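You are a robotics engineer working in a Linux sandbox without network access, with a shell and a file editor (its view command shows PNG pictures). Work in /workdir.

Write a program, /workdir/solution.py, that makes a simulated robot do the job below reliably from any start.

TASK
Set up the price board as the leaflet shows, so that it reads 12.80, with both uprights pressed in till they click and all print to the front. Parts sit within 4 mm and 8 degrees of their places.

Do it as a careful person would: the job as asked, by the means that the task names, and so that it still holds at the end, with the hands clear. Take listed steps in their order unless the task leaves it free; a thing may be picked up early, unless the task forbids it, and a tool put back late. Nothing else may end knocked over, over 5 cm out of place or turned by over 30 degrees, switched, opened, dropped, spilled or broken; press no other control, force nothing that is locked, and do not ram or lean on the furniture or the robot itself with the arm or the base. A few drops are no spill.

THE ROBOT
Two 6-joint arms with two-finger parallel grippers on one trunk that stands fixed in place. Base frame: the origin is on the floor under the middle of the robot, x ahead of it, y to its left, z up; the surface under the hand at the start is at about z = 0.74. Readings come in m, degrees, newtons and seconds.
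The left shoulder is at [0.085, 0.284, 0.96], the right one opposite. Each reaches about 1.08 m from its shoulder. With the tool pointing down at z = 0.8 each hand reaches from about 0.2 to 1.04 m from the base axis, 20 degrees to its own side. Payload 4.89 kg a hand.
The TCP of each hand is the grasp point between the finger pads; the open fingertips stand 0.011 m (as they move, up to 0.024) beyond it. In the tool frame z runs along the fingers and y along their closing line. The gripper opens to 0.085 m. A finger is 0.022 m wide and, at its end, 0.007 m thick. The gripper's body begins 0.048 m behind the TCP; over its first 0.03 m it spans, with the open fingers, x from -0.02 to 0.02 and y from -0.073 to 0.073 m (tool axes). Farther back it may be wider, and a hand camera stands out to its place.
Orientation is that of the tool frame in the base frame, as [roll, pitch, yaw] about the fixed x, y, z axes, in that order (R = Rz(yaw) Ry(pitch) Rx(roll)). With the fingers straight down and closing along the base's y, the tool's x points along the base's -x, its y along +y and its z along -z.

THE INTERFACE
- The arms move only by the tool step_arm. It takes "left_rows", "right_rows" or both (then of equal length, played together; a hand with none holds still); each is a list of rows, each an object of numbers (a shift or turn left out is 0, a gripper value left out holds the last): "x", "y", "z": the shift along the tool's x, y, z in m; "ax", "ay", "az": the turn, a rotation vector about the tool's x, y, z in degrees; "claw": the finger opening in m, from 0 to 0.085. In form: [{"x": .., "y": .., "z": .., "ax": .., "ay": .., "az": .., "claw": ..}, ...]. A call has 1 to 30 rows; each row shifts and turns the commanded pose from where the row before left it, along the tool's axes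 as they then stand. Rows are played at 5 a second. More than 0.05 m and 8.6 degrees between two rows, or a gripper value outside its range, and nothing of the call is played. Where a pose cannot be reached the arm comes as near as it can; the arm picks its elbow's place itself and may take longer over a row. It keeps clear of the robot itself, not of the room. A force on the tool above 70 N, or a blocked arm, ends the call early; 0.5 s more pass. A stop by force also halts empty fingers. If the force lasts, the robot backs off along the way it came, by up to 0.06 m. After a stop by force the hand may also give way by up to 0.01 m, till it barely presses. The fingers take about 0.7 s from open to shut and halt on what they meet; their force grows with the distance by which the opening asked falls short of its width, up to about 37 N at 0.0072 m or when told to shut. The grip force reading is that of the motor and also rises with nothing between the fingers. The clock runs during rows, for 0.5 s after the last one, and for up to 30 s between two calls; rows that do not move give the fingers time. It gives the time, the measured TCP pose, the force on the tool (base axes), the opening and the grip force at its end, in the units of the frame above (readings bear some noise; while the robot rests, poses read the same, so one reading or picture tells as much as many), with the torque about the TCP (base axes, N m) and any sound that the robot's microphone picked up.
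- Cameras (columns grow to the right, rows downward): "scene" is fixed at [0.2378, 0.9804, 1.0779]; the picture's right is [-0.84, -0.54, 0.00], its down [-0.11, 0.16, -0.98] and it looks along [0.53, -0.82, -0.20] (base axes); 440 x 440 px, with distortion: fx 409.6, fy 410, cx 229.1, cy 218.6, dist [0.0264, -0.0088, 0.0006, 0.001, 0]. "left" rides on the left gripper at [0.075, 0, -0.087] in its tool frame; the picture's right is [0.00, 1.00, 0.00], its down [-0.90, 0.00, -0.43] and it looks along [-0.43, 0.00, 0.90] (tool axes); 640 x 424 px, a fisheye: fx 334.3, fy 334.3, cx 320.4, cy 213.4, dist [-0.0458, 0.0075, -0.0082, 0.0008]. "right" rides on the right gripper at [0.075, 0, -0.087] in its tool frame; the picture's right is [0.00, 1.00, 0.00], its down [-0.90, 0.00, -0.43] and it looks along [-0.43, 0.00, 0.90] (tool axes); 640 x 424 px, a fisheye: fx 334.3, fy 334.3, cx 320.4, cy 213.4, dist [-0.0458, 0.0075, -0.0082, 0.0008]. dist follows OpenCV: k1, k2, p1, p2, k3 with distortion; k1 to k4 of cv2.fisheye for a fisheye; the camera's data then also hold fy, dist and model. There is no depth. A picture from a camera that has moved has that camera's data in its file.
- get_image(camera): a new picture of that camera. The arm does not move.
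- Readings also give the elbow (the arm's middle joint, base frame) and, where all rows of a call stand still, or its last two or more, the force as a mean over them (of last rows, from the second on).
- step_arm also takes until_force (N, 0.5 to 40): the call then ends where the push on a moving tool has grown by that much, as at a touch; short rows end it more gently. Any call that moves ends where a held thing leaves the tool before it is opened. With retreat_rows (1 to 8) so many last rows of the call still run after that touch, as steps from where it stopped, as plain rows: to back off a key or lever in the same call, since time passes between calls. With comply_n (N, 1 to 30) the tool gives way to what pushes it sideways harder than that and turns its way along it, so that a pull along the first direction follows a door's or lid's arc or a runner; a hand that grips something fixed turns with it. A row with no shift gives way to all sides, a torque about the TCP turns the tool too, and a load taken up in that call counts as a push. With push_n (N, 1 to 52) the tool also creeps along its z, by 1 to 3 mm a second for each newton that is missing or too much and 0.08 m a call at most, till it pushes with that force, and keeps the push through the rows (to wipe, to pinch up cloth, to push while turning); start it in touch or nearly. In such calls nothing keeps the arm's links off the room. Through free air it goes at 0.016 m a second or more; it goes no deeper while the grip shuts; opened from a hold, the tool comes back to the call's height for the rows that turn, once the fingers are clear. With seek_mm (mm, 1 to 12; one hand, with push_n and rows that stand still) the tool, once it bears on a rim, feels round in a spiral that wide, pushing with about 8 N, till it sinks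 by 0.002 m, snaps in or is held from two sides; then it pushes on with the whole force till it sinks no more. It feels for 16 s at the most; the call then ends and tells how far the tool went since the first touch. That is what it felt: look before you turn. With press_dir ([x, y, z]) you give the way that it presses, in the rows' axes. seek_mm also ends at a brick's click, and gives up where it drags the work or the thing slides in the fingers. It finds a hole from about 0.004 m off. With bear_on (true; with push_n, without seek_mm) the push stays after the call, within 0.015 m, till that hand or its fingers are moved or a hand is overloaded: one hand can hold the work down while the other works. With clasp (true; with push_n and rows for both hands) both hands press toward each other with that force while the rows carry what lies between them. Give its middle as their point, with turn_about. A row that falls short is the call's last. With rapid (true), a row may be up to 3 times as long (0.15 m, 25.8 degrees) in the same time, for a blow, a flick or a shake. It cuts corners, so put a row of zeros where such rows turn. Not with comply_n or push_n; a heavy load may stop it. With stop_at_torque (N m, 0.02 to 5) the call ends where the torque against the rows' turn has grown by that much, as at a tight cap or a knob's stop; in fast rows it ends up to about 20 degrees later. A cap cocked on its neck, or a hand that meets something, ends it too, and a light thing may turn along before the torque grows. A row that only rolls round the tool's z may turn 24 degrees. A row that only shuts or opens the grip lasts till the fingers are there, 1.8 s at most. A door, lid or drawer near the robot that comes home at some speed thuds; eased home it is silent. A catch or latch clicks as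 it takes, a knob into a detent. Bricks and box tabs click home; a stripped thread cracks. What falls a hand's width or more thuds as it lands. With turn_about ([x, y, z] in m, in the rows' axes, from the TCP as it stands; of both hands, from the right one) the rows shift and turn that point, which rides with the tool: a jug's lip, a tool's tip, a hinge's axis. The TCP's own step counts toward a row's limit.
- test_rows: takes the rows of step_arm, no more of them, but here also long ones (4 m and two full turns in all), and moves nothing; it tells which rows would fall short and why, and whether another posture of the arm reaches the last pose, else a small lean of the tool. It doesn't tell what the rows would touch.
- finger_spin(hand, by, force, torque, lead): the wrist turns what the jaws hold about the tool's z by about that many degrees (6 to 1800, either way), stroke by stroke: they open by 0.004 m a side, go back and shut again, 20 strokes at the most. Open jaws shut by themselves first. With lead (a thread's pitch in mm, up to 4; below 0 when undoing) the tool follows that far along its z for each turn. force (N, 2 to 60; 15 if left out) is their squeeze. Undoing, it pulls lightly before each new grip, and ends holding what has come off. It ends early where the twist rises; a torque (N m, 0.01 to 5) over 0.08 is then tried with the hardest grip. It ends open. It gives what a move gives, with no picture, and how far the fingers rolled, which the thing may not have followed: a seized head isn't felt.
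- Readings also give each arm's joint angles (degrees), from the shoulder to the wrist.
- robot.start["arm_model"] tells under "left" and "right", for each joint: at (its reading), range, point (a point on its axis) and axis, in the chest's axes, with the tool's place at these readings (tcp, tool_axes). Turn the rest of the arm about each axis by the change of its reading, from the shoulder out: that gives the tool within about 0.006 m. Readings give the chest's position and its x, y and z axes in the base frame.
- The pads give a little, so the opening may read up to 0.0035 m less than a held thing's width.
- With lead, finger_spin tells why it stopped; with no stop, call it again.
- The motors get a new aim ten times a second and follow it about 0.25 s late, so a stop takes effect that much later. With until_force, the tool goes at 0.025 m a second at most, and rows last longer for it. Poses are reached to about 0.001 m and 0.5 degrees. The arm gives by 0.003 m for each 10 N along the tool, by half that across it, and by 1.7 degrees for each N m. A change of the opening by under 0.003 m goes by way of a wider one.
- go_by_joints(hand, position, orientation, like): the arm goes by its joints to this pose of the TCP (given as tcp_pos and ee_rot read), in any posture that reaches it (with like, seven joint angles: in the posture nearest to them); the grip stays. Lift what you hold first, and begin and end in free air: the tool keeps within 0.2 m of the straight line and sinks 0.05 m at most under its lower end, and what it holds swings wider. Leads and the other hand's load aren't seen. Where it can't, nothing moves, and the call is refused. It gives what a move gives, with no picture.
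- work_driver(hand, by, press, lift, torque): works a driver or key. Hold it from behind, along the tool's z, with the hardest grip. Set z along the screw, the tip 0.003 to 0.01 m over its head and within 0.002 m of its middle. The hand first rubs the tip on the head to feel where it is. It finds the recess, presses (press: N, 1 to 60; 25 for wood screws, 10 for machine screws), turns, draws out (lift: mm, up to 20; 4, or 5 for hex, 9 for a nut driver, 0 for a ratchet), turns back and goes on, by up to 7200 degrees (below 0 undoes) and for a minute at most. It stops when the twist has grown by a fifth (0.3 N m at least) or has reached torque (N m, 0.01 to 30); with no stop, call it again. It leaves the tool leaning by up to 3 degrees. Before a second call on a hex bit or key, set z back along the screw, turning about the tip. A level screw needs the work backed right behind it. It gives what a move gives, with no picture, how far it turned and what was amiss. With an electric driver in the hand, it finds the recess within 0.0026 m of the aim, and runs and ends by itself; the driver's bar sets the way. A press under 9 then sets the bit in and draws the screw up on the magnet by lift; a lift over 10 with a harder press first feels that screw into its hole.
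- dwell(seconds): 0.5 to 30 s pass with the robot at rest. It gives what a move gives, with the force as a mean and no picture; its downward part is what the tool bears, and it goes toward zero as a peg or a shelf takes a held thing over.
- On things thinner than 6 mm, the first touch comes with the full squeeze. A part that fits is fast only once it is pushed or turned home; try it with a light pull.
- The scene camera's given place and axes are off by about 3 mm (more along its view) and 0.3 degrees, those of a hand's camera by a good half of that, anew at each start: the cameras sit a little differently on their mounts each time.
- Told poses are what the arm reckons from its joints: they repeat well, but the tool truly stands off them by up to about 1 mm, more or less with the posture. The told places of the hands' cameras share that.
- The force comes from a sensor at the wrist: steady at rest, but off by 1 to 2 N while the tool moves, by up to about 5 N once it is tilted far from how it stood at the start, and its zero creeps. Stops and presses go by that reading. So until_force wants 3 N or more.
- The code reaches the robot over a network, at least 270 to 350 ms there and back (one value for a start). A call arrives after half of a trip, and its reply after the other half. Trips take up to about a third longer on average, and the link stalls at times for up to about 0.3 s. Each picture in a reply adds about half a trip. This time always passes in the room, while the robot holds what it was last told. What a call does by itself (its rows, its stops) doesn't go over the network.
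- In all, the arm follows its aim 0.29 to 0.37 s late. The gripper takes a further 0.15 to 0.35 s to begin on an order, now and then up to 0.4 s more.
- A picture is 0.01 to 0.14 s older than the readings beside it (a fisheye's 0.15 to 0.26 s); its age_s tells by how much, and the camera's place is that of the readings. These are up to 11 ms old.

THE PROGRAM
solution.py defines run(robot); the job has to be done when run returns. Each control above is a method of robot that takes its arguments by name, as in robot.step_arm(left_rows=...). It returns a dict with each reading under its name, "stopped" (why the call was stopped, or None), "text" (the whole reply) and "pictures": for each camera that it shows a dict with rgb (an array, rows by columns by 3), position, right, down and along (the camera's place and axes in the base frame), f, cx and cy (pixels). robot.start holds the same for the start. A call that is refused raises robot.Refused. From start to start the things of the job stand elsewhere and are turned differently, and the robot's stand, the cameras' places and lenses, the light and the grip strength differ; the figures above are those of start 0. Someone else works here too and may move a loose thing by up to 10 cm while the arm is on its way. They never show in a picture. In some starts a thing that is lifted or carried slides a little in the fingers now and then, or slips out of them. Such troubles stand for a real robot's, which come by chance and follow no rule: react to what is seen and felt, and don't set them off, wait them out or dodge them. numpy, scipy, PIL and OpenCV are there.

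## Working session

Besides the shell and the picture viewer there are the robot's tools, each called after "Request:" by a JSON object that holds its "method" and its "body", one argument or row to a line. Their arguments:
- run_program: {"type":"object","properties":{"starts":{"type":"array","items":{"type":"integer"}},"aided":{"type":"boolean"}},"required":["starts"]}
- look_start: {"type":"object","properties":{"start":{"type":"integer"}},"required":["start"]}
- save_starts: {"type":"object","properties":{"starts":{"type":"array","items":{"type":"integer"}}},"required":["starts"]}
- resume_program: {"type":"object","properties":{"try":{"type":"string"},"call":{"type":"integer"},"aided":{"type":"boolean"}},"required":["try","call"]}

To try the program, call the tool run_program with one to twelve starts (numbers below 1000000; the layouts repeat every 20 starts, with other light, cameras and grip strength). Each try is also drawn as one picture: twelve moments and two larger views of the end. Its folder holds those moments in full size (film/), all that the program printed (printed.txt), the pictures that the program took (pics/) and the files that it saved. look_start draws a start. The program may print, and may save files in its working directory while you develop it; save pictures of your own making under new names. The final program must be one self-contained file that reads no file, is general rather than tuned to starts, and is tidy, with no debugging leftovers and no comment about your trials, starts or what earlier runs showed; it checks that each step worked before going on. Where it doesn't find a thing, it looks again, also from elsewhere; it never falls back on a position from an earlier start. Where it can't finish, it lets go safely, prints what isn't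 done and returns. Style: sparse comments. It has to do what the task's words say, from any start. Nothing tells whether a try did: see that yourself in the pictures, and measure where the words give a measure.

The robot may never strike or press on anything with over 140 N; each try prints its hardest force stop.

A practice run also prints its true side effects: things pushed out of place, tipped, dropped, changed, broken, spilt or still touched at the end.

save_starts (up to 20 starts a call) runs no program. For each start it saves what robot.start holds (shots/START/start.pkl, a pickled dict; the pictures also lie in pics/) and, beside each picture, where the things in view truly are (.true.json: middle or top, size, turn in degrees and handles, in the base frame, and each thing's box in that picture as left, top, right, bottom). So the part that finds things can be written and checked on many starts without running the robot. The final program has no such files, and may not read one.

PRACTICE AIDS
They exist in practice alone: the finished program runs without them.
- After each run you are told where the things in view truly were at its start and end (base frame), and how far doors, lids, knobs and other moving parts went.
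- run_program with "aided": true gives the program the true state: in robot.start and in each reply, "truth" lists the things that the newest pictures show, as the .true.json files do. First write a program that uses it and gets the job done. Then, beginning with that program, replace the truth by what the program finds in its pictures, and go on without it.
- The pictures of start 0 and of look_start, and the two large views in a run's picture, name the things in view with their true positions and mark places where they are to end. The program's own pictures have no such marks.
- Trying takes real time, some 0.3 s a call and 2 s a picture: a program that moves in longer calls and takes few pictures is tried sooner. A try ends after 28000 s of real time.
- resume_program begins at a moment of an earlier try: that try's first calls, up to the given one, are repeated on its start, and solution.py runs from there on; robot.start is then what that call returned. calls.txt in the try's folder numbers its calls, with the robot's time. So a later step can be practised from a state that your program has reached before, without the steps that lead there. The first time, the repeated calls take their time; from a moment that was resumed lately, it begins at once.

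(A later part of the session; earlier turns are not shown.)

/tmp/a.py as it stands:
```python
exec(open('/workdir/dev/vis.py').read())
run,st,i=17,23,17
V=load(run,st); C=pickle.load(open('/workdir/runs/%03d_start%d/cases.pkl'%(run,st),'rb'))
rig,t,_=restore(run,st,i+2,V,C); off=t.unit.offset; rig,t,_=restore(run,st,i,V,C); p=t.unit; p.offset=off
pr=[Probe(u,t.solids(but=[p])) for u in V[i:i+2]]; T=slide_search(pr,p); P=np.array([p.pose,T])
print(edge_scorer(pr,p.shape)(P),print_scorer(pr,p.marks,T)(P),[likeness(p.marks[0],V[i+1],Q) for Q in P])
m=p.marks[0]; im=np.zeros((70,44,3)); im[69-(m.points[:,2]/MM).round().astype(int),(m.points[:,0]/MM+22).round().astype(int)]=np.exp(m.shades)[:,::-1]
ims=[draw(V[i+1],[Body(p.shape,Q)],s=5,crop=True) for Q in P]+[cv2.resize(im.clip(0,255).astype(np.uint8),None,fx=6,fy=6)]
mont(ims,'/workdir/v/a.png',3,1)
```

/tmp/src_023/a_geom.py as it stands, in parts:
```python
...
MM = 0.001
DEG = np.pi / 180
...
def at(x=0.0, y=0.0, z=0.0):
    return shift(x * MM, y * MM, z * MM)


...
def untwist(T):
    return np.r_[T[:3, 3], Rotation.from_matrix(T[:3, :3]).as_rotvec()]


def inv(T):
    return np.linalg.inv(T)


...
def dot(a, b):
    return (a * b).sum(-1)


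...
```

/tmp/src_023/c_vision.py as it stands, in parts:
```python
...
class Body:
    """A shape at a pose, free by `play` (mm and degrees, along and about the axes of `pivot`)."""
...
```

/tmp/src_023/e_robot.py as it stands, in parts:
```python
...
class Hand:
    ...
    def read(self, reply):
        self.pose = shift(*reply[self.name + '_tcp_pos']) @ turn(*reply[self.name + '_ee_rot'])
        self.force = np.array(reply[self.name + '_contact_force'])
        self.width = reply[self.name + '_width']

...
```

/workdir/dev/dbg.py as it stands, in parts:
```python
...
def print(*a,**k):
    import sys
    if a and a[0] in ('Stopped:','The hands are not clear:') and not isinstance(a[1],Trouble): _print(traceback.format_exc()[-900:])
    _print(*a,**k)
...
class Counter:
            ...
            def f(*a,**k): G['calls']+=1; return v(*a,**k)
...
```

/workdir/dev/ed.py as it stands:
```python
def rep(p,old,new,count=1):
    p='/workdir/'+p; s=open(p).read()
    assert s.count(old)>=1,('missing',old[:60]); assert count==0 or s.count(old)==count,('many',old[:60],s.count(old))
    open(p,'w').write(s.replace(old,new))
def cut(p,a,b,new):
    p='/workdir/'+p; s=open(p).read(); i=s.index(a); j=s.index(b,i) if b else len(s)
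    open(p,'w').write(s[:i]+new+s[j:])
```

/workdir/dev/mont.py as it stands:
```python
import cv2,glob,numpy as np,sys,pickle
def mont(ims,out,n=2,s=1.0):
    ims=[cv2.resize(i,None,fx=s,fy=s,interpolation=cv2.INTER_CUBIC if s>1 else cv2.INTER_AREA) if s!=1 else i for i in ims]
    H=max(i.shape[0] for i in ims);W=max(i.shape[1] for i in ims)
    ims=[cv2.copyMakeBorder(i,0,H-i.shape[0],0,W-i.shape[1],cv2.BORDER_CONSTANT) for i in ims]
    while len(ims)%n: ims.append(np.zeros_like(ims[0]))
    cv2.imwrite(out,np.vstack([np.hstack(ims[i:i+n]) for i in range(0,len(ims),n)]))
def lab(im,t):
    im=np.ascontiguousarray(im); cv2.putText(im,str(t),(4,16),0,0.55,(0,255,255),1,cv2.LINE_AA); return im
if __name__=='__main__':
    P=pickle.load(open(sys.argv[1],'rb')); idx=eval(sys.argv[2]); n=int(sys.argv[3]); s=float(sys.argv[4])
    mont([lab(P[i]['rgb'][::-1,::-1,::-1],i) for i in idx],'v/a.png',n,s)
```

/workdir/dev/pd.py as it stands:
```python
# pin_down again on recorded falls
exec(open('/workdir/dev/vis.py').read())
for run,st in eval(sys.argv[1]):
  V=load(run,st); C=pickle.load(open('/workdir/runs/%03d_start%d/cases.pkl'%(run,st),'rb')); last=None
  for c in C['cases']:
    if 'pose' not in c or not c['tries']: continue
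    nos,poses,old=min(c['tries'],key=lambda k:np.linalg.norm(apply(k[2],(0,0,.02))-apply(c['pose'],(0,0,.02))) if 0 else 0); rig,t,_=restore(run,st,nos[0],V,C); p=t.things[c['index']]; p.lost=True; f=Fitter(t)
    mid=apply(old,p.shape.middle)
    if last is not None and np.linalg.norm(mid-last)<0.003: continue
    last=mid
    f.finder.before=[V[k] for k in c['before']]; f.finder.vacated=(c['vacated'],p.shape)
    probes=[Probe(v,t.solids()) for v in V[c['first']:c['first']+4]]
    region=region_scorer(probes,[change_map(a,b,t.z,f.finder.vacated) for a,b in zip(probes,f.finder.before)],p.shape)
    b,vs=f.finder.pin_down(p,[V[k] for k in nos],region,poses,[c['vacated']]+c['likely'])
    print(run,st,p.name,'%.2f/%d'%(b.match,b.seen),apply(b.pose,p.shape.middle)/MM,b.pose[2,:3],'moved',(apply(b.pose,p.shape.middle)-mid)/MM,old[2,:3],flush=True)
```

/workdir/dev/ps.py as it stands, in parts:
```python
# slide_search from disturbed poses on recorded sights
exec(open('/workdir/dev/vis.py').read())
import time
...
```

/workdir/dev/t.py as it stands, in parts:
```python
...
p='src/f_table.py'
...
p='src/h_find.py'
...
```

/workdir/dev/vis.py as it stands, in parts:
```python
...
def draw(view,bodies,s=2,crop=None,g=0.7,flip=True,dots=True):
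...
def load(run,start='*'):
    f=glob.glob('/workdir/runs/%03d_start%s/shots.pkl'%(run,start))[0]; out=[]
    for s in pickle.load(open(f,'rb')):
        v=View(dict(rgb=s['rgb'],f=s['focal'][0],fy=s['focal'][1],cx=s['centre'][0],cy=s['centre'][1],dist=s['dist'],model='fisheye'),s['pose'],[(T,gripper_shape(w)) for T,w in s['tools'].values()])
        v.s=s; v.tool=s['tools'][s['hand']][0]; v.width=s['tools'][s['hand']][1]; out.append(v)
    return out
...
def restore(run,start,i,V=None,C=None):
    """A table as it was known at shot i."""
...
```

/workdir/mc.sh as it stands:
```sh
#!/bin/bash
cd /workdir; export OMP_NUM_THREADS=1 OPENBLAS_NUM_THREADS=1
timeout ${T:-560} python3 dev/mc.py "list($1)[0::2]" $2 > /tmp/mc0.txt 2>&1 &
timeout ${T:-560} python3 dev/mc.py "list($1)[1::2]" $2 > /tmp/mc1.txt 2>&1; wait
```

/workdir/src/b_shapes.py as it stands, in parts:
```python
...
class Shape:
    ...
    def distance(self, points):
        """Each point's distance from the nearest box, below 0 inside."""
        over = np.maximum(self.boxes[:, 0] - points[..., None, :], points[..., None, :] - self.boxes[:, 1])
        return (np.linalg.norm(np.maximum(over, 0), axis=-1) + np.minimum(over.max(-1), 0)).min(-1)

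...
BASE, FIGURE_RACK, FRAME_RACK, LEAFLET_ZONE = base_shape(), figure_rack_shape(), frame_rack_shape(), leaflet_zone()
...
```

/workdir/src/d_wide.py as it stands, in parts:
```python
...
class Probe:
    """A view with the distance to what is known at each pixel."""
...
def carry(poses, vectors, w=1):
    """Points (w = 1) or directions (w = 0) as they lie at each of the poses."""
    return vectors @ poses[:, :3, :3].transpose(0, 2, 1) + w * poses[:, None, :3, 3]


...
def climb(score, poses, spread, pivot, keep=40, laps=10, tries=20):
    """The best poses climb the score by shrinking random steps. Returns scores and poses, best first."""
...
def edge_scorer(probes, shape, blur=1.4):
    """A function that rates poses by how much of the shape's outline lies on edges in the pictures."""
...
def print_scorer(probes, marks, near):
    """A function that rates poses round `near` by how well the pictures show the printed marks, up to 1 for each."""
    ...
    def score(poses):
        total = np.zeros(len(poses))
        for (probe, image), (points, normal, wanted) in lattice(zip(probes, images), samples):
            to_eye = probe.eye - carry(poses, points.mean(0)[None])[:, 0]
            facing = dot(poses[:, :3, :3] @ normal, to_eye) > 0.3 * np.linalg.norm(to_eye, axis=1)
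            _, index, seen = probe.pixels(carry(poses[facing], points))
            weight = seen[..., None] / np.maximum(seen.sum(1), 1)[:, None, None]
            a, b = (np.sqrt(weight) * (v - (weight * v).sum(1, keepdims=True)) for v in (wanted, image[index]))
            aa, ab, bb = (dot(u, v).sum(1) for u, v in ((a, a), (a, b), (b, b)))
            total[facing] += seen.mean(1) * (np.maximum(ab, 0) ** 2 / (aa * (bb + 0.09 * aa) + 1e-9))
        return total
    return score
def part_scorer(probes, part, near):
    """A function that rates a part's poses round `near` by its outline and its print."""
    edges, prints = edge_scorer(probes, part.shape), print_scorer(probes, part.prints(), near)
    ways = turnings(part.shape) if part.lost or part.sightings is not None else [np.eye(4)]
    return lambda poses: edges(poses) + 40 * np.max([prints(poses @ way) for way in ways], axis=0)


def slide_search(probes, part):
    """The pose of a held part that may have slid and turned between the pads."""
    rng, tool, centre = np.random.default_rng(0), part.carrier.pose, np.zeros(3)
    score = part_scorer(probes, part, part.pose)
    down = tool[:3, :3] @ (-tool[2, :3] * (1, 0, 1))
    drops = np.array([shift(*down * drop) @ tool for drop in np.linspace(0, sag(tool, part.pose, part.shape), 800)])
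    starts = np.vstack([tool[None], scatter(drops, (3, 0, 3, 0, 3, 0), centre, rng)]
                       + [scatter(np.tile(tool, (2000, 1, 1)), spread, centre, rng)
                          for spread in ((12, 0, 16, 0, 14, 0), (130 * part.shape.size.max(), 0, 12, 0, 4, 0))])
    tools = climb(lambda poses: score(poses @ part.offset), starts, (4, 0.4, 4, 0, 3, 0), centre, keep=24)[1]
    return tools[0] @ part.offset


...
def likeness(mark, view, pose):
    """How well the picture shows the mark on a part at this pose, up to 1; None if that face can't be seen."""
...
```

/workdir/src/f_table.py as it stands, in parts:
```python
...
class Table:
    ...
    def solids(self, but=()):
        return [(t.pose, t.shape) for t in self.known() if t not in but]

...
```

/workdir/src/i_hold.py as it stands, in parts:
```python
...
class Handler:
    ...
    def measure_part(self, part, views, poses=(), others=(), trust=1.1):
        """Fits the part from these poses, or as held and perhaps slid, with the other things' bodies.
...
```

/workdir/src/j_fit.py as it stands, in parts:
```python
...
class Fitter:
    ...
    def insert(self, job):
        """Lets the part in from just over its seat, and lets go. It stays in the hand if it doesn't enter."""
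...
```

View /workdir/v/a.png

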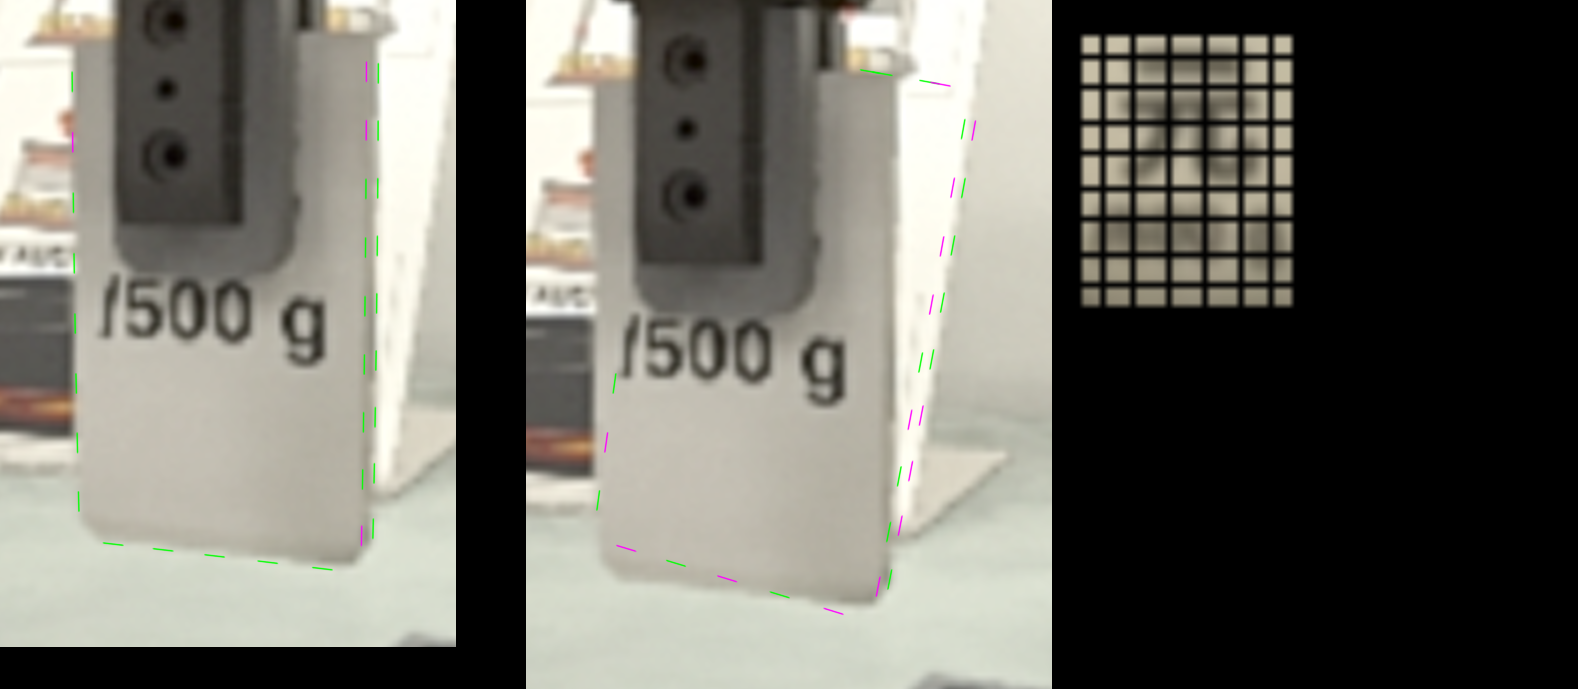

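```bash
cd /workdir && python3 - <<'E'
import sys; sys.path.insert(0,'dev')
from ed import *
rep('src/d_wide.py',"""            weight = seen[..., None] / np.maximum(seen.sum(1), 1)[:, None, None]
            a, b = (np.sqrt(weight) * (v - (weight * v).sum(1, keepdims=True)) for v in (wanted, image[index]))
            aa, ab, bb = (dot(u, v).sum(1) for u, v in ((a, a), (a, b), (b, b)))
            total[facing] += seen.mean(1) * (np.maximum(ab, 0) ** 2 / (aa * (bb + 0.09 * aa) + 1e-9))
""","""            weight = np.sqrt(seen / np.maximum(seen.sum(1, keepdims=True), 1))[..., None]
            shading = np.linalg.qr(weight * (points + normal))[0]
            a, b = (v - shading @ (shading.transpose(0, 2, 1) @ v) for v in (weight * wanted, weight * image[index]))
            aa, ab, bb = (dot(u, v).sum(1) for u, v in ((a, a), (a, b), (b, b)))
            total[facing] += seen.mean(1) * np.maximum(ab, 0) ** 2 / ((aa + 0.02) * (bb + 0.09 * aa + 1e-6))
""")
E
export OMP_NUM_THREADS=1 OPENBLAS_NUM_THREADS=1; python3 /tmp/a.py
(python3 dev/pd.py "[(24,28),(24,24)]" > /tmp/p0.txt 2>&1; python3 dev/ps.py "[(24,28),(24,31)]" >> /tmp/p0.txt 2>&1 ) &  python3 dev/ps.py "[(24,24),(17,37),(17,23)]" > /tmp/p1.txt 2>&1; wait; cat /tmp/p0.txt /tmp/p1.txt
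```

```text
[11.83 23.94] [0.17 0.16] [None, None]
24 28 name panel 0.99/148 [778.79  99.91 861.56] [-0.    0.01 -1.  ] moved [ 0.35 -8.81 -0.38] [-0.    0.01 -1.  ]
24 24 name panel 1.00/158 [697.33  66.7  861.97] [-0. -0. -1.] moved [ 0.32 16.   -0.11] [-0. -0. -1.]
24 24 offer panel 0.95/196 [ 672.1  -246.5   767.97] [-0.   0.1  1. ] moved [ 0.03  0.01 -0.12] [-0.   0.1  1. ]
24 24 top rail 0.95/246 [ 636.87 -159.93  761.47] [-0.03  0.01  1.  ] moved [0. 0. 0.] [-0.03  0.01  1.  ]
24 24 star 0.78/21 [697.56  65.24 991.94] [-0.01 -0.    1.  ] moved [-2.45 -0.39 -0.18] [-0.01  0.06  1.  ]
24 28 124 name panel [0. 0. 0. 0. 0. 0.] [-20.05   0.17   1.55  -0.    -1.99  -0.  ]
24 28 124 name panel [  2.12   0.   -11.1    0.   -13.19   0.  ] [-21.95   0.17  -0.34  -0.    -0.08  -0.  ]
24 28 124 name panel [ 2.29  0.   -4.64  0.   -2.38  0.  ] [-20.05   0.18   1.6   -0.    -2.2   -0.  ]
unit 12 bad 0 med [0.48 0.39 1.05] max [0.82 1.5  1.09]
tile 48 bad 0 med [0.65 0.73 1.04] max [2.91 1.85 1.12]
name 12 bad 3 med [0.94 0.58 1.2 ] max [22.    2.2   1.26]
17 23 17 unit tile [ 25.84   0.   -11.98   0.    -9.11   0.  ] [-44.28  -0.67  12.13  -0.05   5.85   0.01]
unit 18 bad 1 med [0.73 1.01 1.03] max [42.63  5.85  1.13]
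tile 72 bad 0 med [0.94 0.45 1.02] max [2.92 3.38 1.08]
name 18 bad 0 med [0.43 0.12 1.16] max [0.68 0.96 1.22]
offe 18 bad 0 med [1.15 0.14 1.05] max [1.46 0.29 1.1 ]
star 12 bad 0 med [0.87 1.33 1.  ] max [1.24 2.35 1.07]
```

```bash
cd /workdir && export OMP_NUM_THREADS=1 OPENBLAS_NUM_THREADS=1; cat > /tmp/a.py <<'E'
exec(open('/workdir/dev/vis.py').read())
V=load(24,28); C=pickle.load(open('/workdir/runs/024_start28/cases.pkl','rb'))
for i in (122,124,126,131):
    rig,t,_=restore(24,28,i,V,C); p=t.name_panel; P=p.pose; f=Fitter(t)
    r=f.handler.measure_part(p,V[i:i+2],others={t.base:Body(BASE,t.base.pose,(0.8,0.8,0.3,0.1,0.1,0.3),reach=4)})
    print(i,bool(r),untwist(inv(P)@p.pose)/np.repeat([MM,DEG],3),[likeness(p.marks[0],v,p.pose) for v in V[i:i+2]])
E
python3 /tmp/a.py; T=420 ./mc.sh "range(40)"; cat /tmp/mc0.txt /tmp/mc1.txt | cut -c1-150 | awk '{print}' | grep -c ' ok '; grep -h -v ' ok ' /tmp/mc0.txt /tmp/mc1.txt | cut -c1-220
```

```text
122 True [10.13 -0.89  0.73 -0.06  0.43  0.1 ] [None, np.float64(0.904729503892289)]
124 False [-0. -0.  0. -0.  0.  0.] [None, np.float64(0.022491738874695567)]
126 False [ 0.  0.  0. -0.  0.  0.] [None, np.float64(0.026361625443713173)]
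131 False [ 0.  0.  0. -0.  0.  0.] [None, np.float64(0.026156567543891573)]
39
```

```bash
cd /workdir && export OMP_NUM_THREADS=1 OPENBLAS_NUM_THREADS=1; cat > /tmp/a.py <<'E'
exec(open('/workdir/dev/vis.py').read())
V=load(24,28); C=pickle.load(open('/workdir/runs/024_start28/cases.pkl','rb')); ims=[]
for i in (124,126):
    rig,t,_=restore(24,28,i,V,C); p=t.name_panel; P=p.pose
    pr=[Probe(u,t.solids(but=[p])) for u in V[i:i+2]]; T=slide_search(pr,p)
    Q=np.array([P@at(x,0,0) for x in range(-30,41,3)]+[T])
    print(untwist(inv(P)@T)/np.repeat([MM,DEG],3)); print(edge_scorer(pr,p.shape)(Q).round(0),print_scorer(pr,p.marks,T)(Q),sep='\n')
    ims+=[draw(V[i+1],[Body(p.shape,X)],s=2.5,crop=True) for X in (P,T)]
mont(ims,'/workdir/v/a.png',2,1)
E
python3 /tmp/a.py
```

```text
[-20.05   0.17   1.55  -0.    -1.99  -0.  ]
[  1.  -5.  12.  11.   1.   1.   2.   5.  -8.  10.   9.  -4.   2.   0.  -5.  -8.  -2.   7.   1.  -3.  -3.  -7. -12.  -2.  18.]
[0.03 0.02 0.01 0.03 0.06 0.03 0.01 0.   0.   0.   0.   0.   0.01 0.   0.   0.   0.   0.   0.   0.   0.   0.01 0.   0.   0.02]
[ -7.31   0.16   6.79  -0.02 -12.86  -0.  ]
[-12. -11.   2.   7.  -6.   0.   1. -12. -14.  -1.   8.   0.  -3.   5. -20. -13.  -4.   5.  -2.  -5.   0.  -5. -12.   0.  17.]
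[0.01 0.01 0.01 0.01 0.01 0.01 0.01 0.   0.   0.   0.   0.   0.   0.   0.   0.   0.   0.   0.   0.   0.   0.   0.   0.   0.  ]
```

View /workdir/v/a.png

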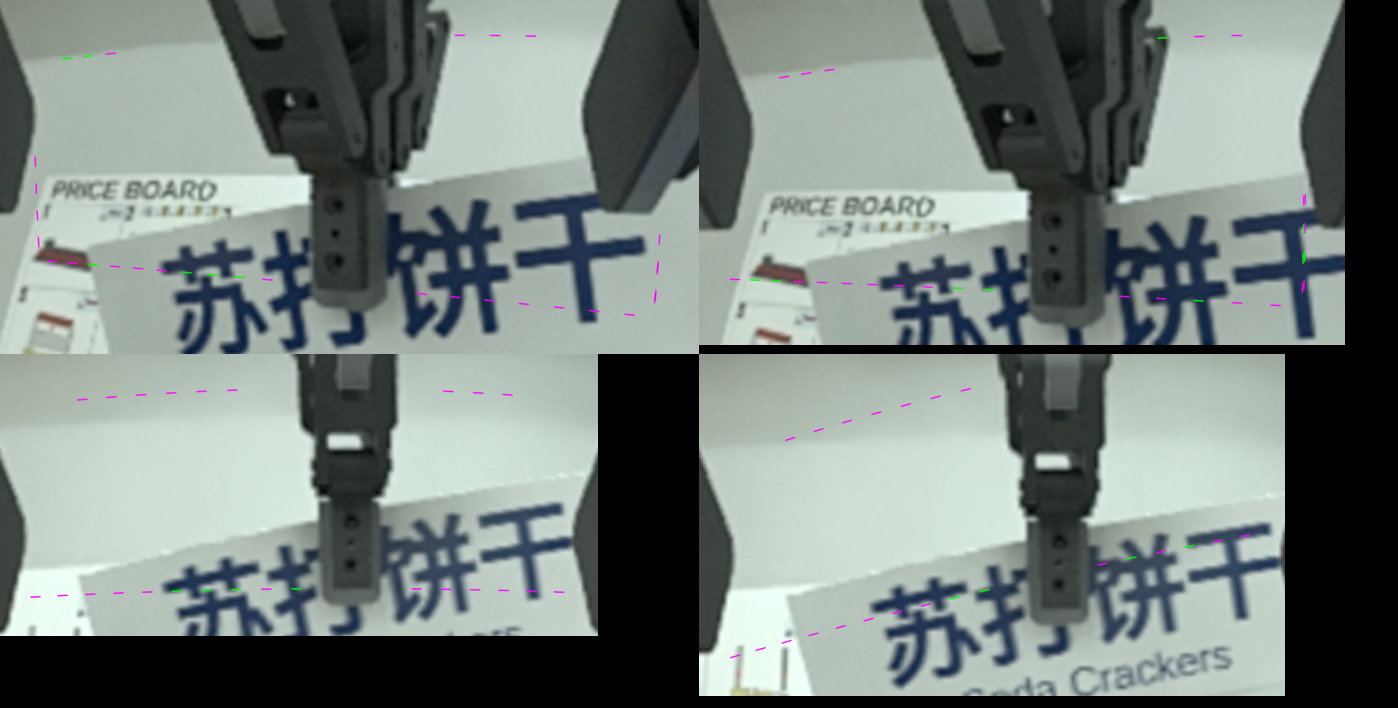

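```bash
cd /workdir && python3 - <<'E'
import sys; sys.path.insert(0,'dev')
from ed import *
rep('src/d_wide.py',"""    score = part_scorer(probes, part, part.pose)
    down =""","""    looks = part_scorer(probes, part, part.pose)

    def score(tools):
        poses = tools @ part.offset
        palm, pads = part.shape.distance(carry(inv(poses) @ tool, np.array([(0, 0, -0.044), (0, 0, 0.006)]))).T
        return looks(poses) - 100 * ((palm < 0) | (pads > 0.02))

    down =""")
rep('src/d_wide.py',"""    tools = climb(lambda poses: score(poses @ part.offset), starts, (4, 0.4, 4, 0, 3, 0), centre, keep=24)[1]
    return tools[0] @ part.offset
""","""    return climb(score, starts, (4, 0.4, 4, 0, 3, 0), centre, keep=24)[1][0] @ part.offset
""")
E
export OMP_NUM_THREADS=1 OPENBLAS_NUM_THREADS=1; python3 /tmp/a.py | grep -v '^\[.* .* .* .* .* .* .* .* .* .* .* .* .* .* .* .* .* .* .* .* .* .* .* .* .*\]' & python3 dev/ps.py "[(17,23)]"; wait; ./mk.sh e7; python3 -c "import solution"
```

```text
[-16.89   0.2   -6.7    0.01   7.47   0.  ]
[-16.9    0.19  -7.79   0.01   6.13   0.  ]
unit 6 bad 0 med [0.74 0.93 1.09] max [0.9  1.71 1.17]
tile 24 bad 0 med [1.23 0.74 1.06] max [2.8  3.2  1.13]
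name 6 bad 0 med [0.35 0.44 1.2 ] max [0.6  0.96 1.23]
offe 6 bad 0 med [1.05 0.17 1.07] max [1.35 0.24 1.08]
star 6 bad 0 med [0.72 1.72 1.06] max [1.05 2.16 1.07]
```

Request:
{"method": "run_program", "body": {
  "starts": [122,172,149,109,166,139,114,138]
}}

```text
start 122: the program ran to its end; ended at 852 s after 425 calls; force stops 0; side effects: none; picture: runs/025_start122/film.png
truly, at the start (base frame, m): price board base middle [0.855, -0.025, 0.764], turned 173.0 degrees; figure one tile middle [0.687, 0.282, 0.783], turned -87.0 degrees; figure two tile middle [0.773, 0.353, 0.783], turned -87.0 degrees; figure eight tile middle [0.679, 0.414, 0.783], turned -87.0 degrees; figure zero tile middle [0.769, 0.419, 0.783], turned -87.0 degrees; unit tile middle [0.866, 0.292, 0.783], turned -87.0 degrees; name panel middle [0.838, -0.271, 0.785], turned -88.0 degrees; offer panel middle [0.763, -0.273, 0.768], turned -88.0 degrees; top rail middle [0.634, -0.266, 0.751], turned 86.0 degrees; star flash middle [0.862, 0.358, 0.795], turned -87.0 degrees; grooved upright middle [0.914, -0.219, 0.85], turned -88.0 degrees; grooved upright middle [0.916, -0.319, 0.85], turned -88.0 degrees; figure seven tile middle [0.683, 0.348, 0.783], turned -87.0 degrees; figure four tile middle [0.777, 0.287, 0.783], turned -87.0 degrees; figure rack middle [0.793, 0.354, 0.752], turned -87.0 degrees
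truly, at the end (base frame, m): price board base middle [0.776, 0.056, 0.764], turned -92.0 degrees; figure one tile middle [0.738, 0.156, 0.789], turned -92.0 degrees; figure two tile middle [0.737, 0.109, 0.789], turned -92.0 degrees; figure eight tile middle [0.736, 0.053, 0.789], turned -92.0 degrees; figure zero tile middle [0.734, 0.008, 0.789], turned -92.0 degrees; unit tile middle [0.733, -0.04, 0.789], turned -92.0 degrees; name panel middle [0.811, 0.056, 0.861], turned -92.0 degrees; offer panel middle [0.811, 0.055, 0.918], turned -91.0 degrees; top rail middle [0.811, 0.055, 0.951], turned 88.0 degrees; star flash middle [0.812, 0.055, 0.99], turned -92.0 degrees; grooved upright middle [0.808, -0.057, 0.856], turned -92.0 degrees; grooved upright middle [0.814, 0.167, 0.856], turned -91.0 degrees; figure seven tile middle [0.683, 0.348, 0.783], turned -87.0 degrees
.90  at [0.9 -1.2 1.3 -0.8 -0.2 0.7]
 845 final #176 un 0.89/25 ti 0.82/23 ti 0.73/22 ti 0.82/23 ti 0.79/22 up 0.63/43 up 0.62/42 na 1.00/48 of 1.00/24 to 0.90/90 st 0.82/27 ba 0.54/107
 845 [0.8 1.1 0.7 0.6 1.0 1.9 1.4 2.0 2.3 0.5 1.6]
The price board is set up.
 852 cpu 109

start 172: the program ran to its end; ended at 829 s after 403 calls; force stops 0; side effects: none; picture: runs/025_start172/film.png
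truly, at the start (base frame, m): price board base middle [0.659, -0.029, 0.764], turned 151.0 degrees; figure one tile middle [0.53, 0.234, 0.783], turned -93.0 degrees; figure two tile middle [0.624, 0.295, 0.783], turned -93.0 degrees; figure eight tile middle [0.538, 0.366, 0.783], turned -93.0 degrees; figure zero tile middle [0.628, 0.36, 0.783], turned -93.0 degrees; unit tile middle [0.71, 0.223, 0.783], turned -93.0 degrees; name panel middle [0.705, -0.335, 0.785], turned -86.0 degrees; offer panel middle [0.63, -0.34, 0.768], turned -86.0 degrees; top rail middle [0.567, -0.344, 0.759], turned -86.0 degrees; star flash middle [0.713, 0.289, 0.795], turned -93.0 degrees; grooved upright middle [0.778, -0.28, 0.85], turned -86.0 degrees; grooved upright middle [0.785, -0.38, 0.85], turned -86.0 degrees; figure seven tile middle [0.534, 0.3, 0.783], turned -93.0 degrees; figure four tile middle [0.62, 0.229, 0.783], turned -93.0 degrees; figure rack middle [0.644, 0.293, 0.752], turned -93.0 degrees; frame rack middle [0.675, -0.337, 0.757], turned -86.0 degrees
truly, at the end (base frame, m): price board base middle [0.657, -0.028, 0.764], turned -92.0 degrees; figure one tile middle [0.62, 0.071, 0.789], turned -92.0 degrees; figure two tile middle [0.619, 0.025, 0.789], turned -92.0 degrees; figure eight tile middle [0.616, -0.031, 0.789], turned -92.0 degrees; figure zero tile middle [0.616, -0.077, 0.789], turned -92.0 degrees; unit tile middle [0.615, -0.124, 0.789], turned -92.0 degrees; name panel middle [0.692, -0.028, 0.861], turned -92.0 degrees; offer panel middle [0.692, -0.028, 0.918], turned -92.0 degrees; top rail middle [0.693, -0.029, 0.951], turned -92.0 degrees; star flash middle [0.692, -0.029, 0.99], turned -91.0 degrees; grooved upright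 middle [0.689, -0.141, 0.856], turned -92.0 degrees; grooved upright middle [0.696, 0.083, 0.856], turned -92.0 degrees; figure seven tile middle [0.533, 0.3, 0.783], turned -93.0 degrees; figure four tile middle [0.619, 0.229, 0.783], turned -93.0 degrees; figure rack middle [0.643, 0.293, 0.752], turned -93.0 degrees; frame rack middle [0.675, -0.337, 0.757], turned -86.0 degrees
 L0.93  at [0.2 0.2 1.0 1.0 -0.0 -0.1]
 821 final #169 un 0.79/22 ti 0.71/20 ti 0.73/22 ti 0.82/23 ti 0.79/22 up 0.62/43 up 0.67/46 na 0.96/45 of 1.00/24 to 0.83/82 st 0.75/24 ba 0.49/97
 821 [0.7 1.0 0.6 0.8 0.6 2.2 1.1 1.4 2.7 0.3 1.0]
The price board is set up.
 828 cpu 94

start 149: the program ran to its end; ended at 808 s after 402 calls; force stops 0; side effects: none; picture: runs/025_start149/film.png
truly, at the start (base frame, m): price board base middle [0.739, 0.023, 0.764], turned 150.0 degrees; figure one tile middle [0.605, 0.261, 0.783], turned -89.0 degrees; figure two tile middle [0.694, 0.329, 0.783], turned -89.0 degrees; figure eight tile middle [0.603, 0.393, 0.783], turned -89.0 degrees; figure zero tile middle [0.693, 0.395, 0.783], turned -89.0 degrees; unit tile middle [0.785, 0.265, 0.783], turned -89.0 degrees; name panel middle [0.764, -0.269, 0.785], turned -89.0 degrees; offer panel middle [0.689, -0.27, 0.768], turned -89.0 degrees; top rail middle [0.626, -0.271, 0.759], turned -89.0 degrees; star flash middle [0.784, 0.331, 0.795], turned -89.0 degrees; grooved upright middle [0.84, -0.218, 0.85], turned -89.0 degrees; grooved upright middle [0.841, -0.318, 0.85], turned -89.0 degrees; figure seven tile middle [0.604, 0.327, 0.783], turned -89.0 degrees; figure four tile middle [0.695, 0.263, 0.783], turned -89.0 degrees; frame rack middle [0.734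, -0.269, 0.757], turned -89.0 degrees; figure rack middle [0.714, 0.33, 0.752], turned -89.0 degrees
truly, at the end (base frame, m): price board base middle [0.671, 0.041, 0.764], turned -91.0 degrees; figure one tile middle [0.633, 0.14, 0.789], turned -91.0 degrees; figure two tile middle [0.632, 0.094, 0.789], turned -91.0 degrees; figure eight tile middle [0.631, 0.038, 0.789], turned -92.0 degrees; figure zero tile middle [0.629, -0.008, 0.789], turned -92.0 degrees; unit tile middle [0.629, -0.056, 0.789], turned -91.0 degrees; name panel middle [0.705, 0.04, 0.861], turned -91.0 degrees; offer panel middle [0.706, 0.041, 0.918], turned -91.0 degrees; top rail middle [0.706, 0.04, 0.951], turned -91.0 degrees; star flash middle [0.705, 0.04, 0.99], turned -90.0 degrees; grooved upright middle [0.703, -0.072, 0.856], turned -92.0 degrees; grooved upright middle [0.708, 0.152, 0.856], turned -92.0 degrees; figure seven tile middle [0.602, 0.328, 0.783], turned -89.0 degrees; figure four tile middle [0.694, 0.263, 0.783], turned -89.0 degrees; figure rack middle [0.713, 0.33, 0.752], turned -89.0 degrees; frame rack middle [0.734, -0.269, 0.757], turned -89.0 degrees
4 -0.5 1.1 0.2 -0.3 0.1]
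 800 final #165 un 0.75/21 ti 0.79/22 ti 0.67/20 ti 0.71/20 ti 0.82/23 up 0.65/44 up 0.74/52 na 0.96/44 of 1.00/24 to 0.81/84 st 0.75/24 ba 0.62/102
 800 [3.4 3.8 3.4 3.5 3.7 4.0 4.0 5.0 3.4 2.6 4.1]
Not in place: upright, name panel, star
 808 cpu 86

start 109: the program ran to its end; ended at 1062 s after 516 calls; force stops 0; side effects: none; picture: runs/025_start109/film.png
truly, at the start (base frame, m): price board base middle [0.739, 0.023, 0.764], turned 150.0 degrees; figure one tile middle [0.605, 0.261, 0.783], turned -89.0 degrees; figure two tile middle [0.694, 0.329, 0.783], turned -89.0 degrees; figure eight tile middle [0.603, 0.393, 0.783], turned -89.0 degrees; figure zero tile middle [0.693, 0.395, 0.783], turned -89.0 degrees; unit tile middle [0.785, 0.265, 0.783], turned -89.0 degrees; name panel middle [0.764, -0.269, 0.785], turned -89.0 degrees; offer panel middle [0.689, -0.27, 0.768], turned -89.0 degrees; top rail middle [0.626, -0.271, 0.759], turned -89.0 degrees; star flash middle [0.784, 0.331, 0.795], turned -89.0 degrees; grooved upright middle [0.84, -0.218, 0.85], turned -89.0 degrees; grooved upright middle [0.841, -0.318, 0.85], turned -89.0 degrees; figure seven tile middle [0.604, 0.327, 0.783], turned -89.0 degrees; frame rack middle [0.734, -0.269, 0.757], turned -89.0 degrees; figure four tile middle [0.695, 0.263, 0.783], turned -89.0 degrees; figure rack middle [0.714, 0.33, 0.752], turned -89.0 degrees
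truly, at the end (base frame, m): price board base middle [0.674, 0.037, 0.764], turned -91.0 degrees; figure one tile middle [0.637, 0.136, 0.789], turned -92.0 degrees; figure two tile middle [0.635, 0.09, 0.789], turned -92.0 degrees; figure eight tile middle [0.634, 0.034, 0.789], turned -92.0 degrees; figure zero tile middle [0.633, -0.012, 0.789], turned -92.0 degrees; unit tile middle [0.632, -0.06, 0.789], turned -92.0 degrees; name panel middle [0.71, 0.037, 0.861], turned -91.0 degrees; offer panel middle [0.709, 0.036, 0.918], turned -92.0 degrees; top rail middle [0.71, 0.037, 0.951], turned -91.0 degrees; star flash middle [0.712, 0.037, 0.99], turned -91.0 degrees; grooved upright middle [0.707, -0.076, 0.856], turned -92.0 degrees; grooved upright middle [0.712, 0.148, 0.856], turned -92.0 degrees; figure seven tile middle [0.604, 0.327, 0.783], turned -89.0 degrees; figure four tile middle [0.695, 0.263, 0.783], turned -89.0 degrees; figure rack middle [0.714, 0.33, 0.752], turned -89.0 degrees
.93  at [-0.0 -0.4 0.8 -2.5 0.7 0.7]
1054 final #222 un 0.86/24 ti 0.75/21 ti 0.73/22 ti 0.86/24 ti 0.79/22 up 0.61/44 up 0.60/43 na 0.81/26 of 1.00/24 to 0.81/84 st 0.84/27 ba 0.52/106
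1054 [1.3 0.7 0.4 0.8 0.6 2.1 1.4 2.2 1.8 1.0 0.5]
The price board is set up.
1061 cpu 146

start 166: the program ran to its end; ended at 1522 s after 664 calls; force stops 0; side effects: none; picture: runs/025_start166/film.png
truly, at the start (base frame, m): price board base middle [0.99, -0.069, 0.764], turned -10.0 degrees; figure one tile middle [0.687, 0.206, 0.783], turned -80.0 degrees; figure two tile middle [0.765, 0.286, 0.783], turned -80.0 degrees; figure eight tile middle [0.665, 0.336, 0.783], turned -80.0 degrees; figure zero tile middle [0.753, 0.351, 0.783], turned -80.0 degrees; unit tile middle [0.864, 0.236, 0.783], turned -80.0 degrees; name panel middle [0.83, -0.325, 0.785], turned -90.0 degrees; offer panel middle [0.755, -0.325, 0.768], turned -90.0 degrees; top rail middle [0.658, 0.015, 0.751], turned -69.0 degrees; star flash middle [0.853, 0.301, 0.795], turned -80.0 degrees; grooved upright middle [0.907, -0.275, 0.85], turned -90.0 degrees; grooved upright middle [0.907, -0.375, 0.85], turned -90.0 degrees; figure seven tile middle [0.676, 0.271, 0.783], turned -80.0 degrees; figure four tile middle [0.776, 0.221, 0.783], turned -80.0 degrees; figure rack middle [0.784, 0.29, 0.752], turned -80.0 degrees
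truly, at the end (base frame, m): price board base middle [0.752, -0.004, 0.764], turned -89.0 degrees; figure one tile middle [0.711, 0.093, 0.789], turned -89.0 degrees; figure two tile middle [0.711, 0.047, 0.789], turned -90.0 degrees; figure eight tile middle [0.712, -0.009, 0.789], turned -90.0 degrees; figure zero tile middle [0.712, -0.055, 0.789], turned -90.0 degrees; unit tile middle [0.713, -0.103, 0.789], turned -89.0 degrees; name panel middle [0.786, -0.003, 0.861], turned -89.0 degrees; offer panel middle [0.745, -0.044, 0.756], turned -89.0 degrees; top rail middle [0.689, -0.324, 0.759], turned -90.0 degrees; star flash middle [0.853, 0.302, 0.795], turned -80.0 degrees; grooved upright middle [0.788, -0.116, 0.856], turned -90.0 degrees; grooved upright middle [0.785, 0.108, 0.856], turned -89.0 degrees; figure seven tile middle [0.676, 0.271, 0.783], turned -80.0 degrees
45.6 -44.5 757. ] up [0.0, 1.0, 0.09] 14s
1508   recognise 0 [[], [0.45, 0.75, 0.66], [], [0.13, 0.02]]
1508 TROUBLE the offer panel is not fitted: it did not go in
Stopped: the offer panel is not fitted: it did not go in
Not in place: offer panel, top rail, star
1521 cpu 267

start 139: the program ran to its end; ended at 1024 s after 493 calls; force stops 0; side effects: none; picture: runs/025_start139/film.png
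truly, at the start (base frame, m): price board base middle [0.743, 0.063, 0.764], turned 2.0 degrees; figure one tile middle [0.635, 0.209, 0.783], turned -84.0 degrees; figure two tile middle [0.718, 0.283, 0.783], turned -84.0 degrees; figure eight tile middle [0.622, 0.34, 0.783], turned -84.0 degrees; figure zero tile middle [0.712, 0.349, 0.783], turned -84.0 degrees; unit tile middle [0.814, 0.226, 0.783], turned -84.0 degrees; name panel middle [0.794, -0.329, 0.785], turned -89.0 degrees; offer panel middle [0.719, -0.331, 0.768], turned -89.0 degrees; top rail middle [0.577, -0.276, 0.751], turned -93.0 degrees; star flash middle [0.807, 0.292, 0.795], turned -84.0 degrees; grooved upright middle [0.87, -0.277, 0.85], turned -89.0 degrees; grooved upright middle [0.872, -0.377, 0.85], turned -89.0 degrees; figure seven tile middle [0.629, 0.274, 0.783], turned -84.0 degrees; figure four tile middle [0.725, 0.217, 0.783], turned -84.0 degrees; figure rack middle [0.738, 0.285, 0.752], turned -84.0 degrees; frame rack middle [0.764, -0.33, 0.757], turned -89.0 degrees
truly, at the end (base frame, m): price board base middle [0.696, -0.015, 0.764], turned -89.0 degrees; figure one tile middle [0.655, 0.083, 0.789], turned -90.0 degrees; figure two tile middle [0.656, 0.037, 0.789], turned -90.0 degrees; figure eight tile middle [0.656, -0.019, 0.789], turned -90.0 degrees; figure zero tile middle [0.657, -0.066, 0.789], turned -89.0 degrees; unit tile middle [0.657, -0.113, 0.789], turned -89.0 degrees; name panel middle [0.731, -0.014, 0.861], turned -89.0 degrees; offer panel middle [0.731, -0.014, 0.918], turned -89.0 degrees; top rail middle [0.732, -0.014, 0.951], turned -89.0 degrees; star flash middle [0.73, -0.014, 0.99], turned -89.0 degrees; grooved upright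 middle [0.733, -0.126, 0.856], turned -89.0 degrees; grooved upright middle [0.73, 0.098, 0.856], turned -89.0 degrees; figure seven tile middle [0.628, 0.274, 0.783], turned -84.0 degrees; figure four tile middle [0.724, 0.217, 0.783], turned -84.0 degrees; figure rack middle [0.737, 0.285, 0.752], turned -84.0 degrees
.89  at [0.0 -0.8 1.2 0.9 -0.2 -0.4]
1016 final #205 un 0.82/23 ti 0.89/25 ti 0.70/21 ti 0.86/24 ti 0.82/23 up 0.65/45 up 0.67/47 na 0.98/46 of 1.00/24 to 0.74/75 st 0.69/22 ba 0.55/109
1016 [0.6 0.7 0.8 0.7 0.6 1.9 2.5 2.2 2.3 1.0 1.2]
The price board is set up.
1024 cpu 136

start 114: the program ran to its end; ended at 821 s after 402 calls; force stops 0; side effects: none; picture: runs/025_start114/film.png
truly, at the start (base frame, m): price board base middle [0.866, 0.043, 0.764], turned -169.0 degrees; figure one tile middle [0.539, 0.318, 0.783], turned -88.0 degrees; figure two tile middle [0.627, 0.387, 0.783], turned -88.0 degrees; figure eight tile middle [0.535, 0.45, 0.783], turned -88.0 degrees; figure zero tile middle [0.625, 0.453, 0.783], turned -88.0 degrees; unit tile middle [0.719, 0.323, 0.783], turned -88.0 degrees; name panel middle [0.681, -0.222, 0.785], turned -90.0 degrees; offer panel middle [0.606, -0.222, 0.768], turned -90.0 degrees; top rail middle [0.543, -0.221, 0.759], turned -90.0 degrees; star flash middle [0.716, 0.389, 0.795], turned -88.0 degrees; grooved upright middle [0.759, -0.173, 0.85], turned -90.0 degrees; grooved upright middle [0.758, -0.273, 0.85], turned -90.0 degrees; figure seven tile middle [0.537, 0.384, 0.783], turned -88.0 degrees; figure four tile middle [0.629, 0.321, 0.783], turned -88.0 degrees; figure rack middle [0.647, 0.387, 0.752], turned -88.0 degrees; frame rack middle [0.651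, -0.222, 0.757], turned -90.0 degrees
truly, at the end (base frame, m): price board base middle [0.668, 0.097, 0.764], turned -91.0 degrees; figure one tile middle [0.63, 0.196, 0.789], turned -92.0 degrees; figure two tile middle [0.629, 0.149, 0.789], turned -91.0 degrees; figure eight tile middle [0.628, 0.094, 0.789], turned -92.0 degrees; figure zero tile middle [0.627, 0.048, 0.789], turned -91.0 degrees; unit tile middle [0.626, 0.0, 0.789], turned -90.0 degrees; name panel middle [0.704, 0.097, 0.861], turned -91.0 degrees; offer panel middle [0.703, 0.096, 0.918], turned -91.0 degrees; top rail middle [0.703, 0.096, 0.951], turned -91.0 degrees; star flash middle [0.704, 0.096, 0.99], turned -92.0 degrees; grooved upright middle [0.701, -0.016, 0.856], turned -91.0 degrees; grooved upright middle [0.705, 0.208, 0.856], turned -91.0 degrees; figure seven tile middle [0.537, 0.384, 0.783], turned -88.0 degrees; figure four tile middle [0.629, 0.321, 0.783], turned -88.0 degrees; figure rack middle [0.647, 0.387, 0.752], turned -88.0 degrees; frame rack middle [0.651, -0.222, 0.757], turned -90.0 degrees
L0.93  at [0.5 -0.2 1.5 -0.6 0.7 0.4]
 812 final #165 un 0.82/23 ti 0.82/23 ti 0.70/21 ti 0.79/22 ti 0.71/20 up 0.62/45 up 0.64/45 na 1.00/48 of 1.00/24 to 0.83/85 st 0.66/21 ba 0.53/104
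 812 [1.4 0.9 0.7 0.3 0.4 2.2 2.9 1.5 2.2 0.9 2.0]
The price board is set up.
 820 cpu 90

start 138: the program ran to its end; ended at 848 s after 421 calls; force stops 0; side effects: none; picture: runs/025_start138/film.png
truly, at the start (base frame, m): price board base middle [0.78, -0.107, 0.764], turned 105.0 degrees; figure one tile middle [0.611, 0.112, 0.783], turned -77.0 degrees; figure two tile middle [0.684, 0.197, 0.783], turned -77.0 degrees; figure eight tile middle [0.581, 0.24, 0.783], turned -77.0 degrees; figure zero tile middle [0.669, 0.261, 0.783], turned -77.0 degrees; unit tile middle [0.786, 0.153, 0.783], turned -77.0 degrees; name panel middle [0.73, -0.425, 0.785], turned -90.0 degrees; offer panel middle [0.655, -0.425, 0.768], turned -90.0 degrees; top rail middle [0.592, -0.425, 0.759], turned -90.0 degrees; star flash middle [0.771, 0.217, 0.795], turned -77.0 degrees; grooved upright middle [0.807, -0.375, 0.85], turned -90.0 degrees; grooved upright middle [0.807, -0.475, 0.85], turned -90.0 degrees; frame rack middle [0.7, -0.425, 0.757], turned -90.0 degrees; figure seven tile middle [0.596, 0.176, 0.783], turned -77.0 degrees; figure four tile middle [0.699, 0.133, 0.783], turned -77.0 degrees; figure rack middle [0.703, 0.201, 0.752], turned -77.0 degrees
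truly, at the end (base frame, m): price board base middle [0.664, -0.115, 0.764], turned -91.0 degrees; figure one tile middle [0.627, -0.016, 0.789], turned -91.0 degrees; figure two tile middle [0.625, -0.062, 0.789], turned -91.0 degrees; figure eight tile middle [0.624, -0.118, 0.789], turned -92.0 degrees; figure zero tile middle [0.623, -0.163, 0.789], turned -91.0 degrees; unit tile middle [0.62, -0.212, 0.789], turned -91.0 degrees; name panel middle [0.699, -0.115, 0.861], turned -91.0 degrees; offer panel middle [0.699, -0.116, 0.918], turned -91.0 degrees; top rail middle [0.7, -0.116, 0.951], turned -91.0 degrees; star flash middle [0.697, -0.116, 0.99], turned -91.0 degrees; grooved upright middle [0.696, -0.228, 0.856], turned -92.0 degrees; grooved upright middle [0.702, -0.004, 0.856], turned -91.0 degrees; figure seven tile middle [0.595, 0.176, 0.783], turned -77.0 degrees; figure four tile middle [0.698, 0.132, 0.783], turned -77.0 degrees; figure rack middle [0.702, 0.201, 0.752], turned -77.0 degrees; frame rack middle [0.701, -0.425, 0.757], turned -90.0 degrees
0.92  at [0.8 -1.4 0.9 0.7 -0.1 -0.7]
 840 final #174 un 0.89/25 ti 0.86/24 ti 0.83/25 ti 0.86/24 ti 0.75/21 up 0.62/46 up 0.63/42 na 1.00/46 of 1.00/24 to 0.89/89 st 0.72/23 ba 0.56/111
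 840 [0.9 1.0 0.6 0.8 1.3 2.7 1.2 1.7 1.6 0.8 2.3]
The price board is set up.
 847 cpu 98
```

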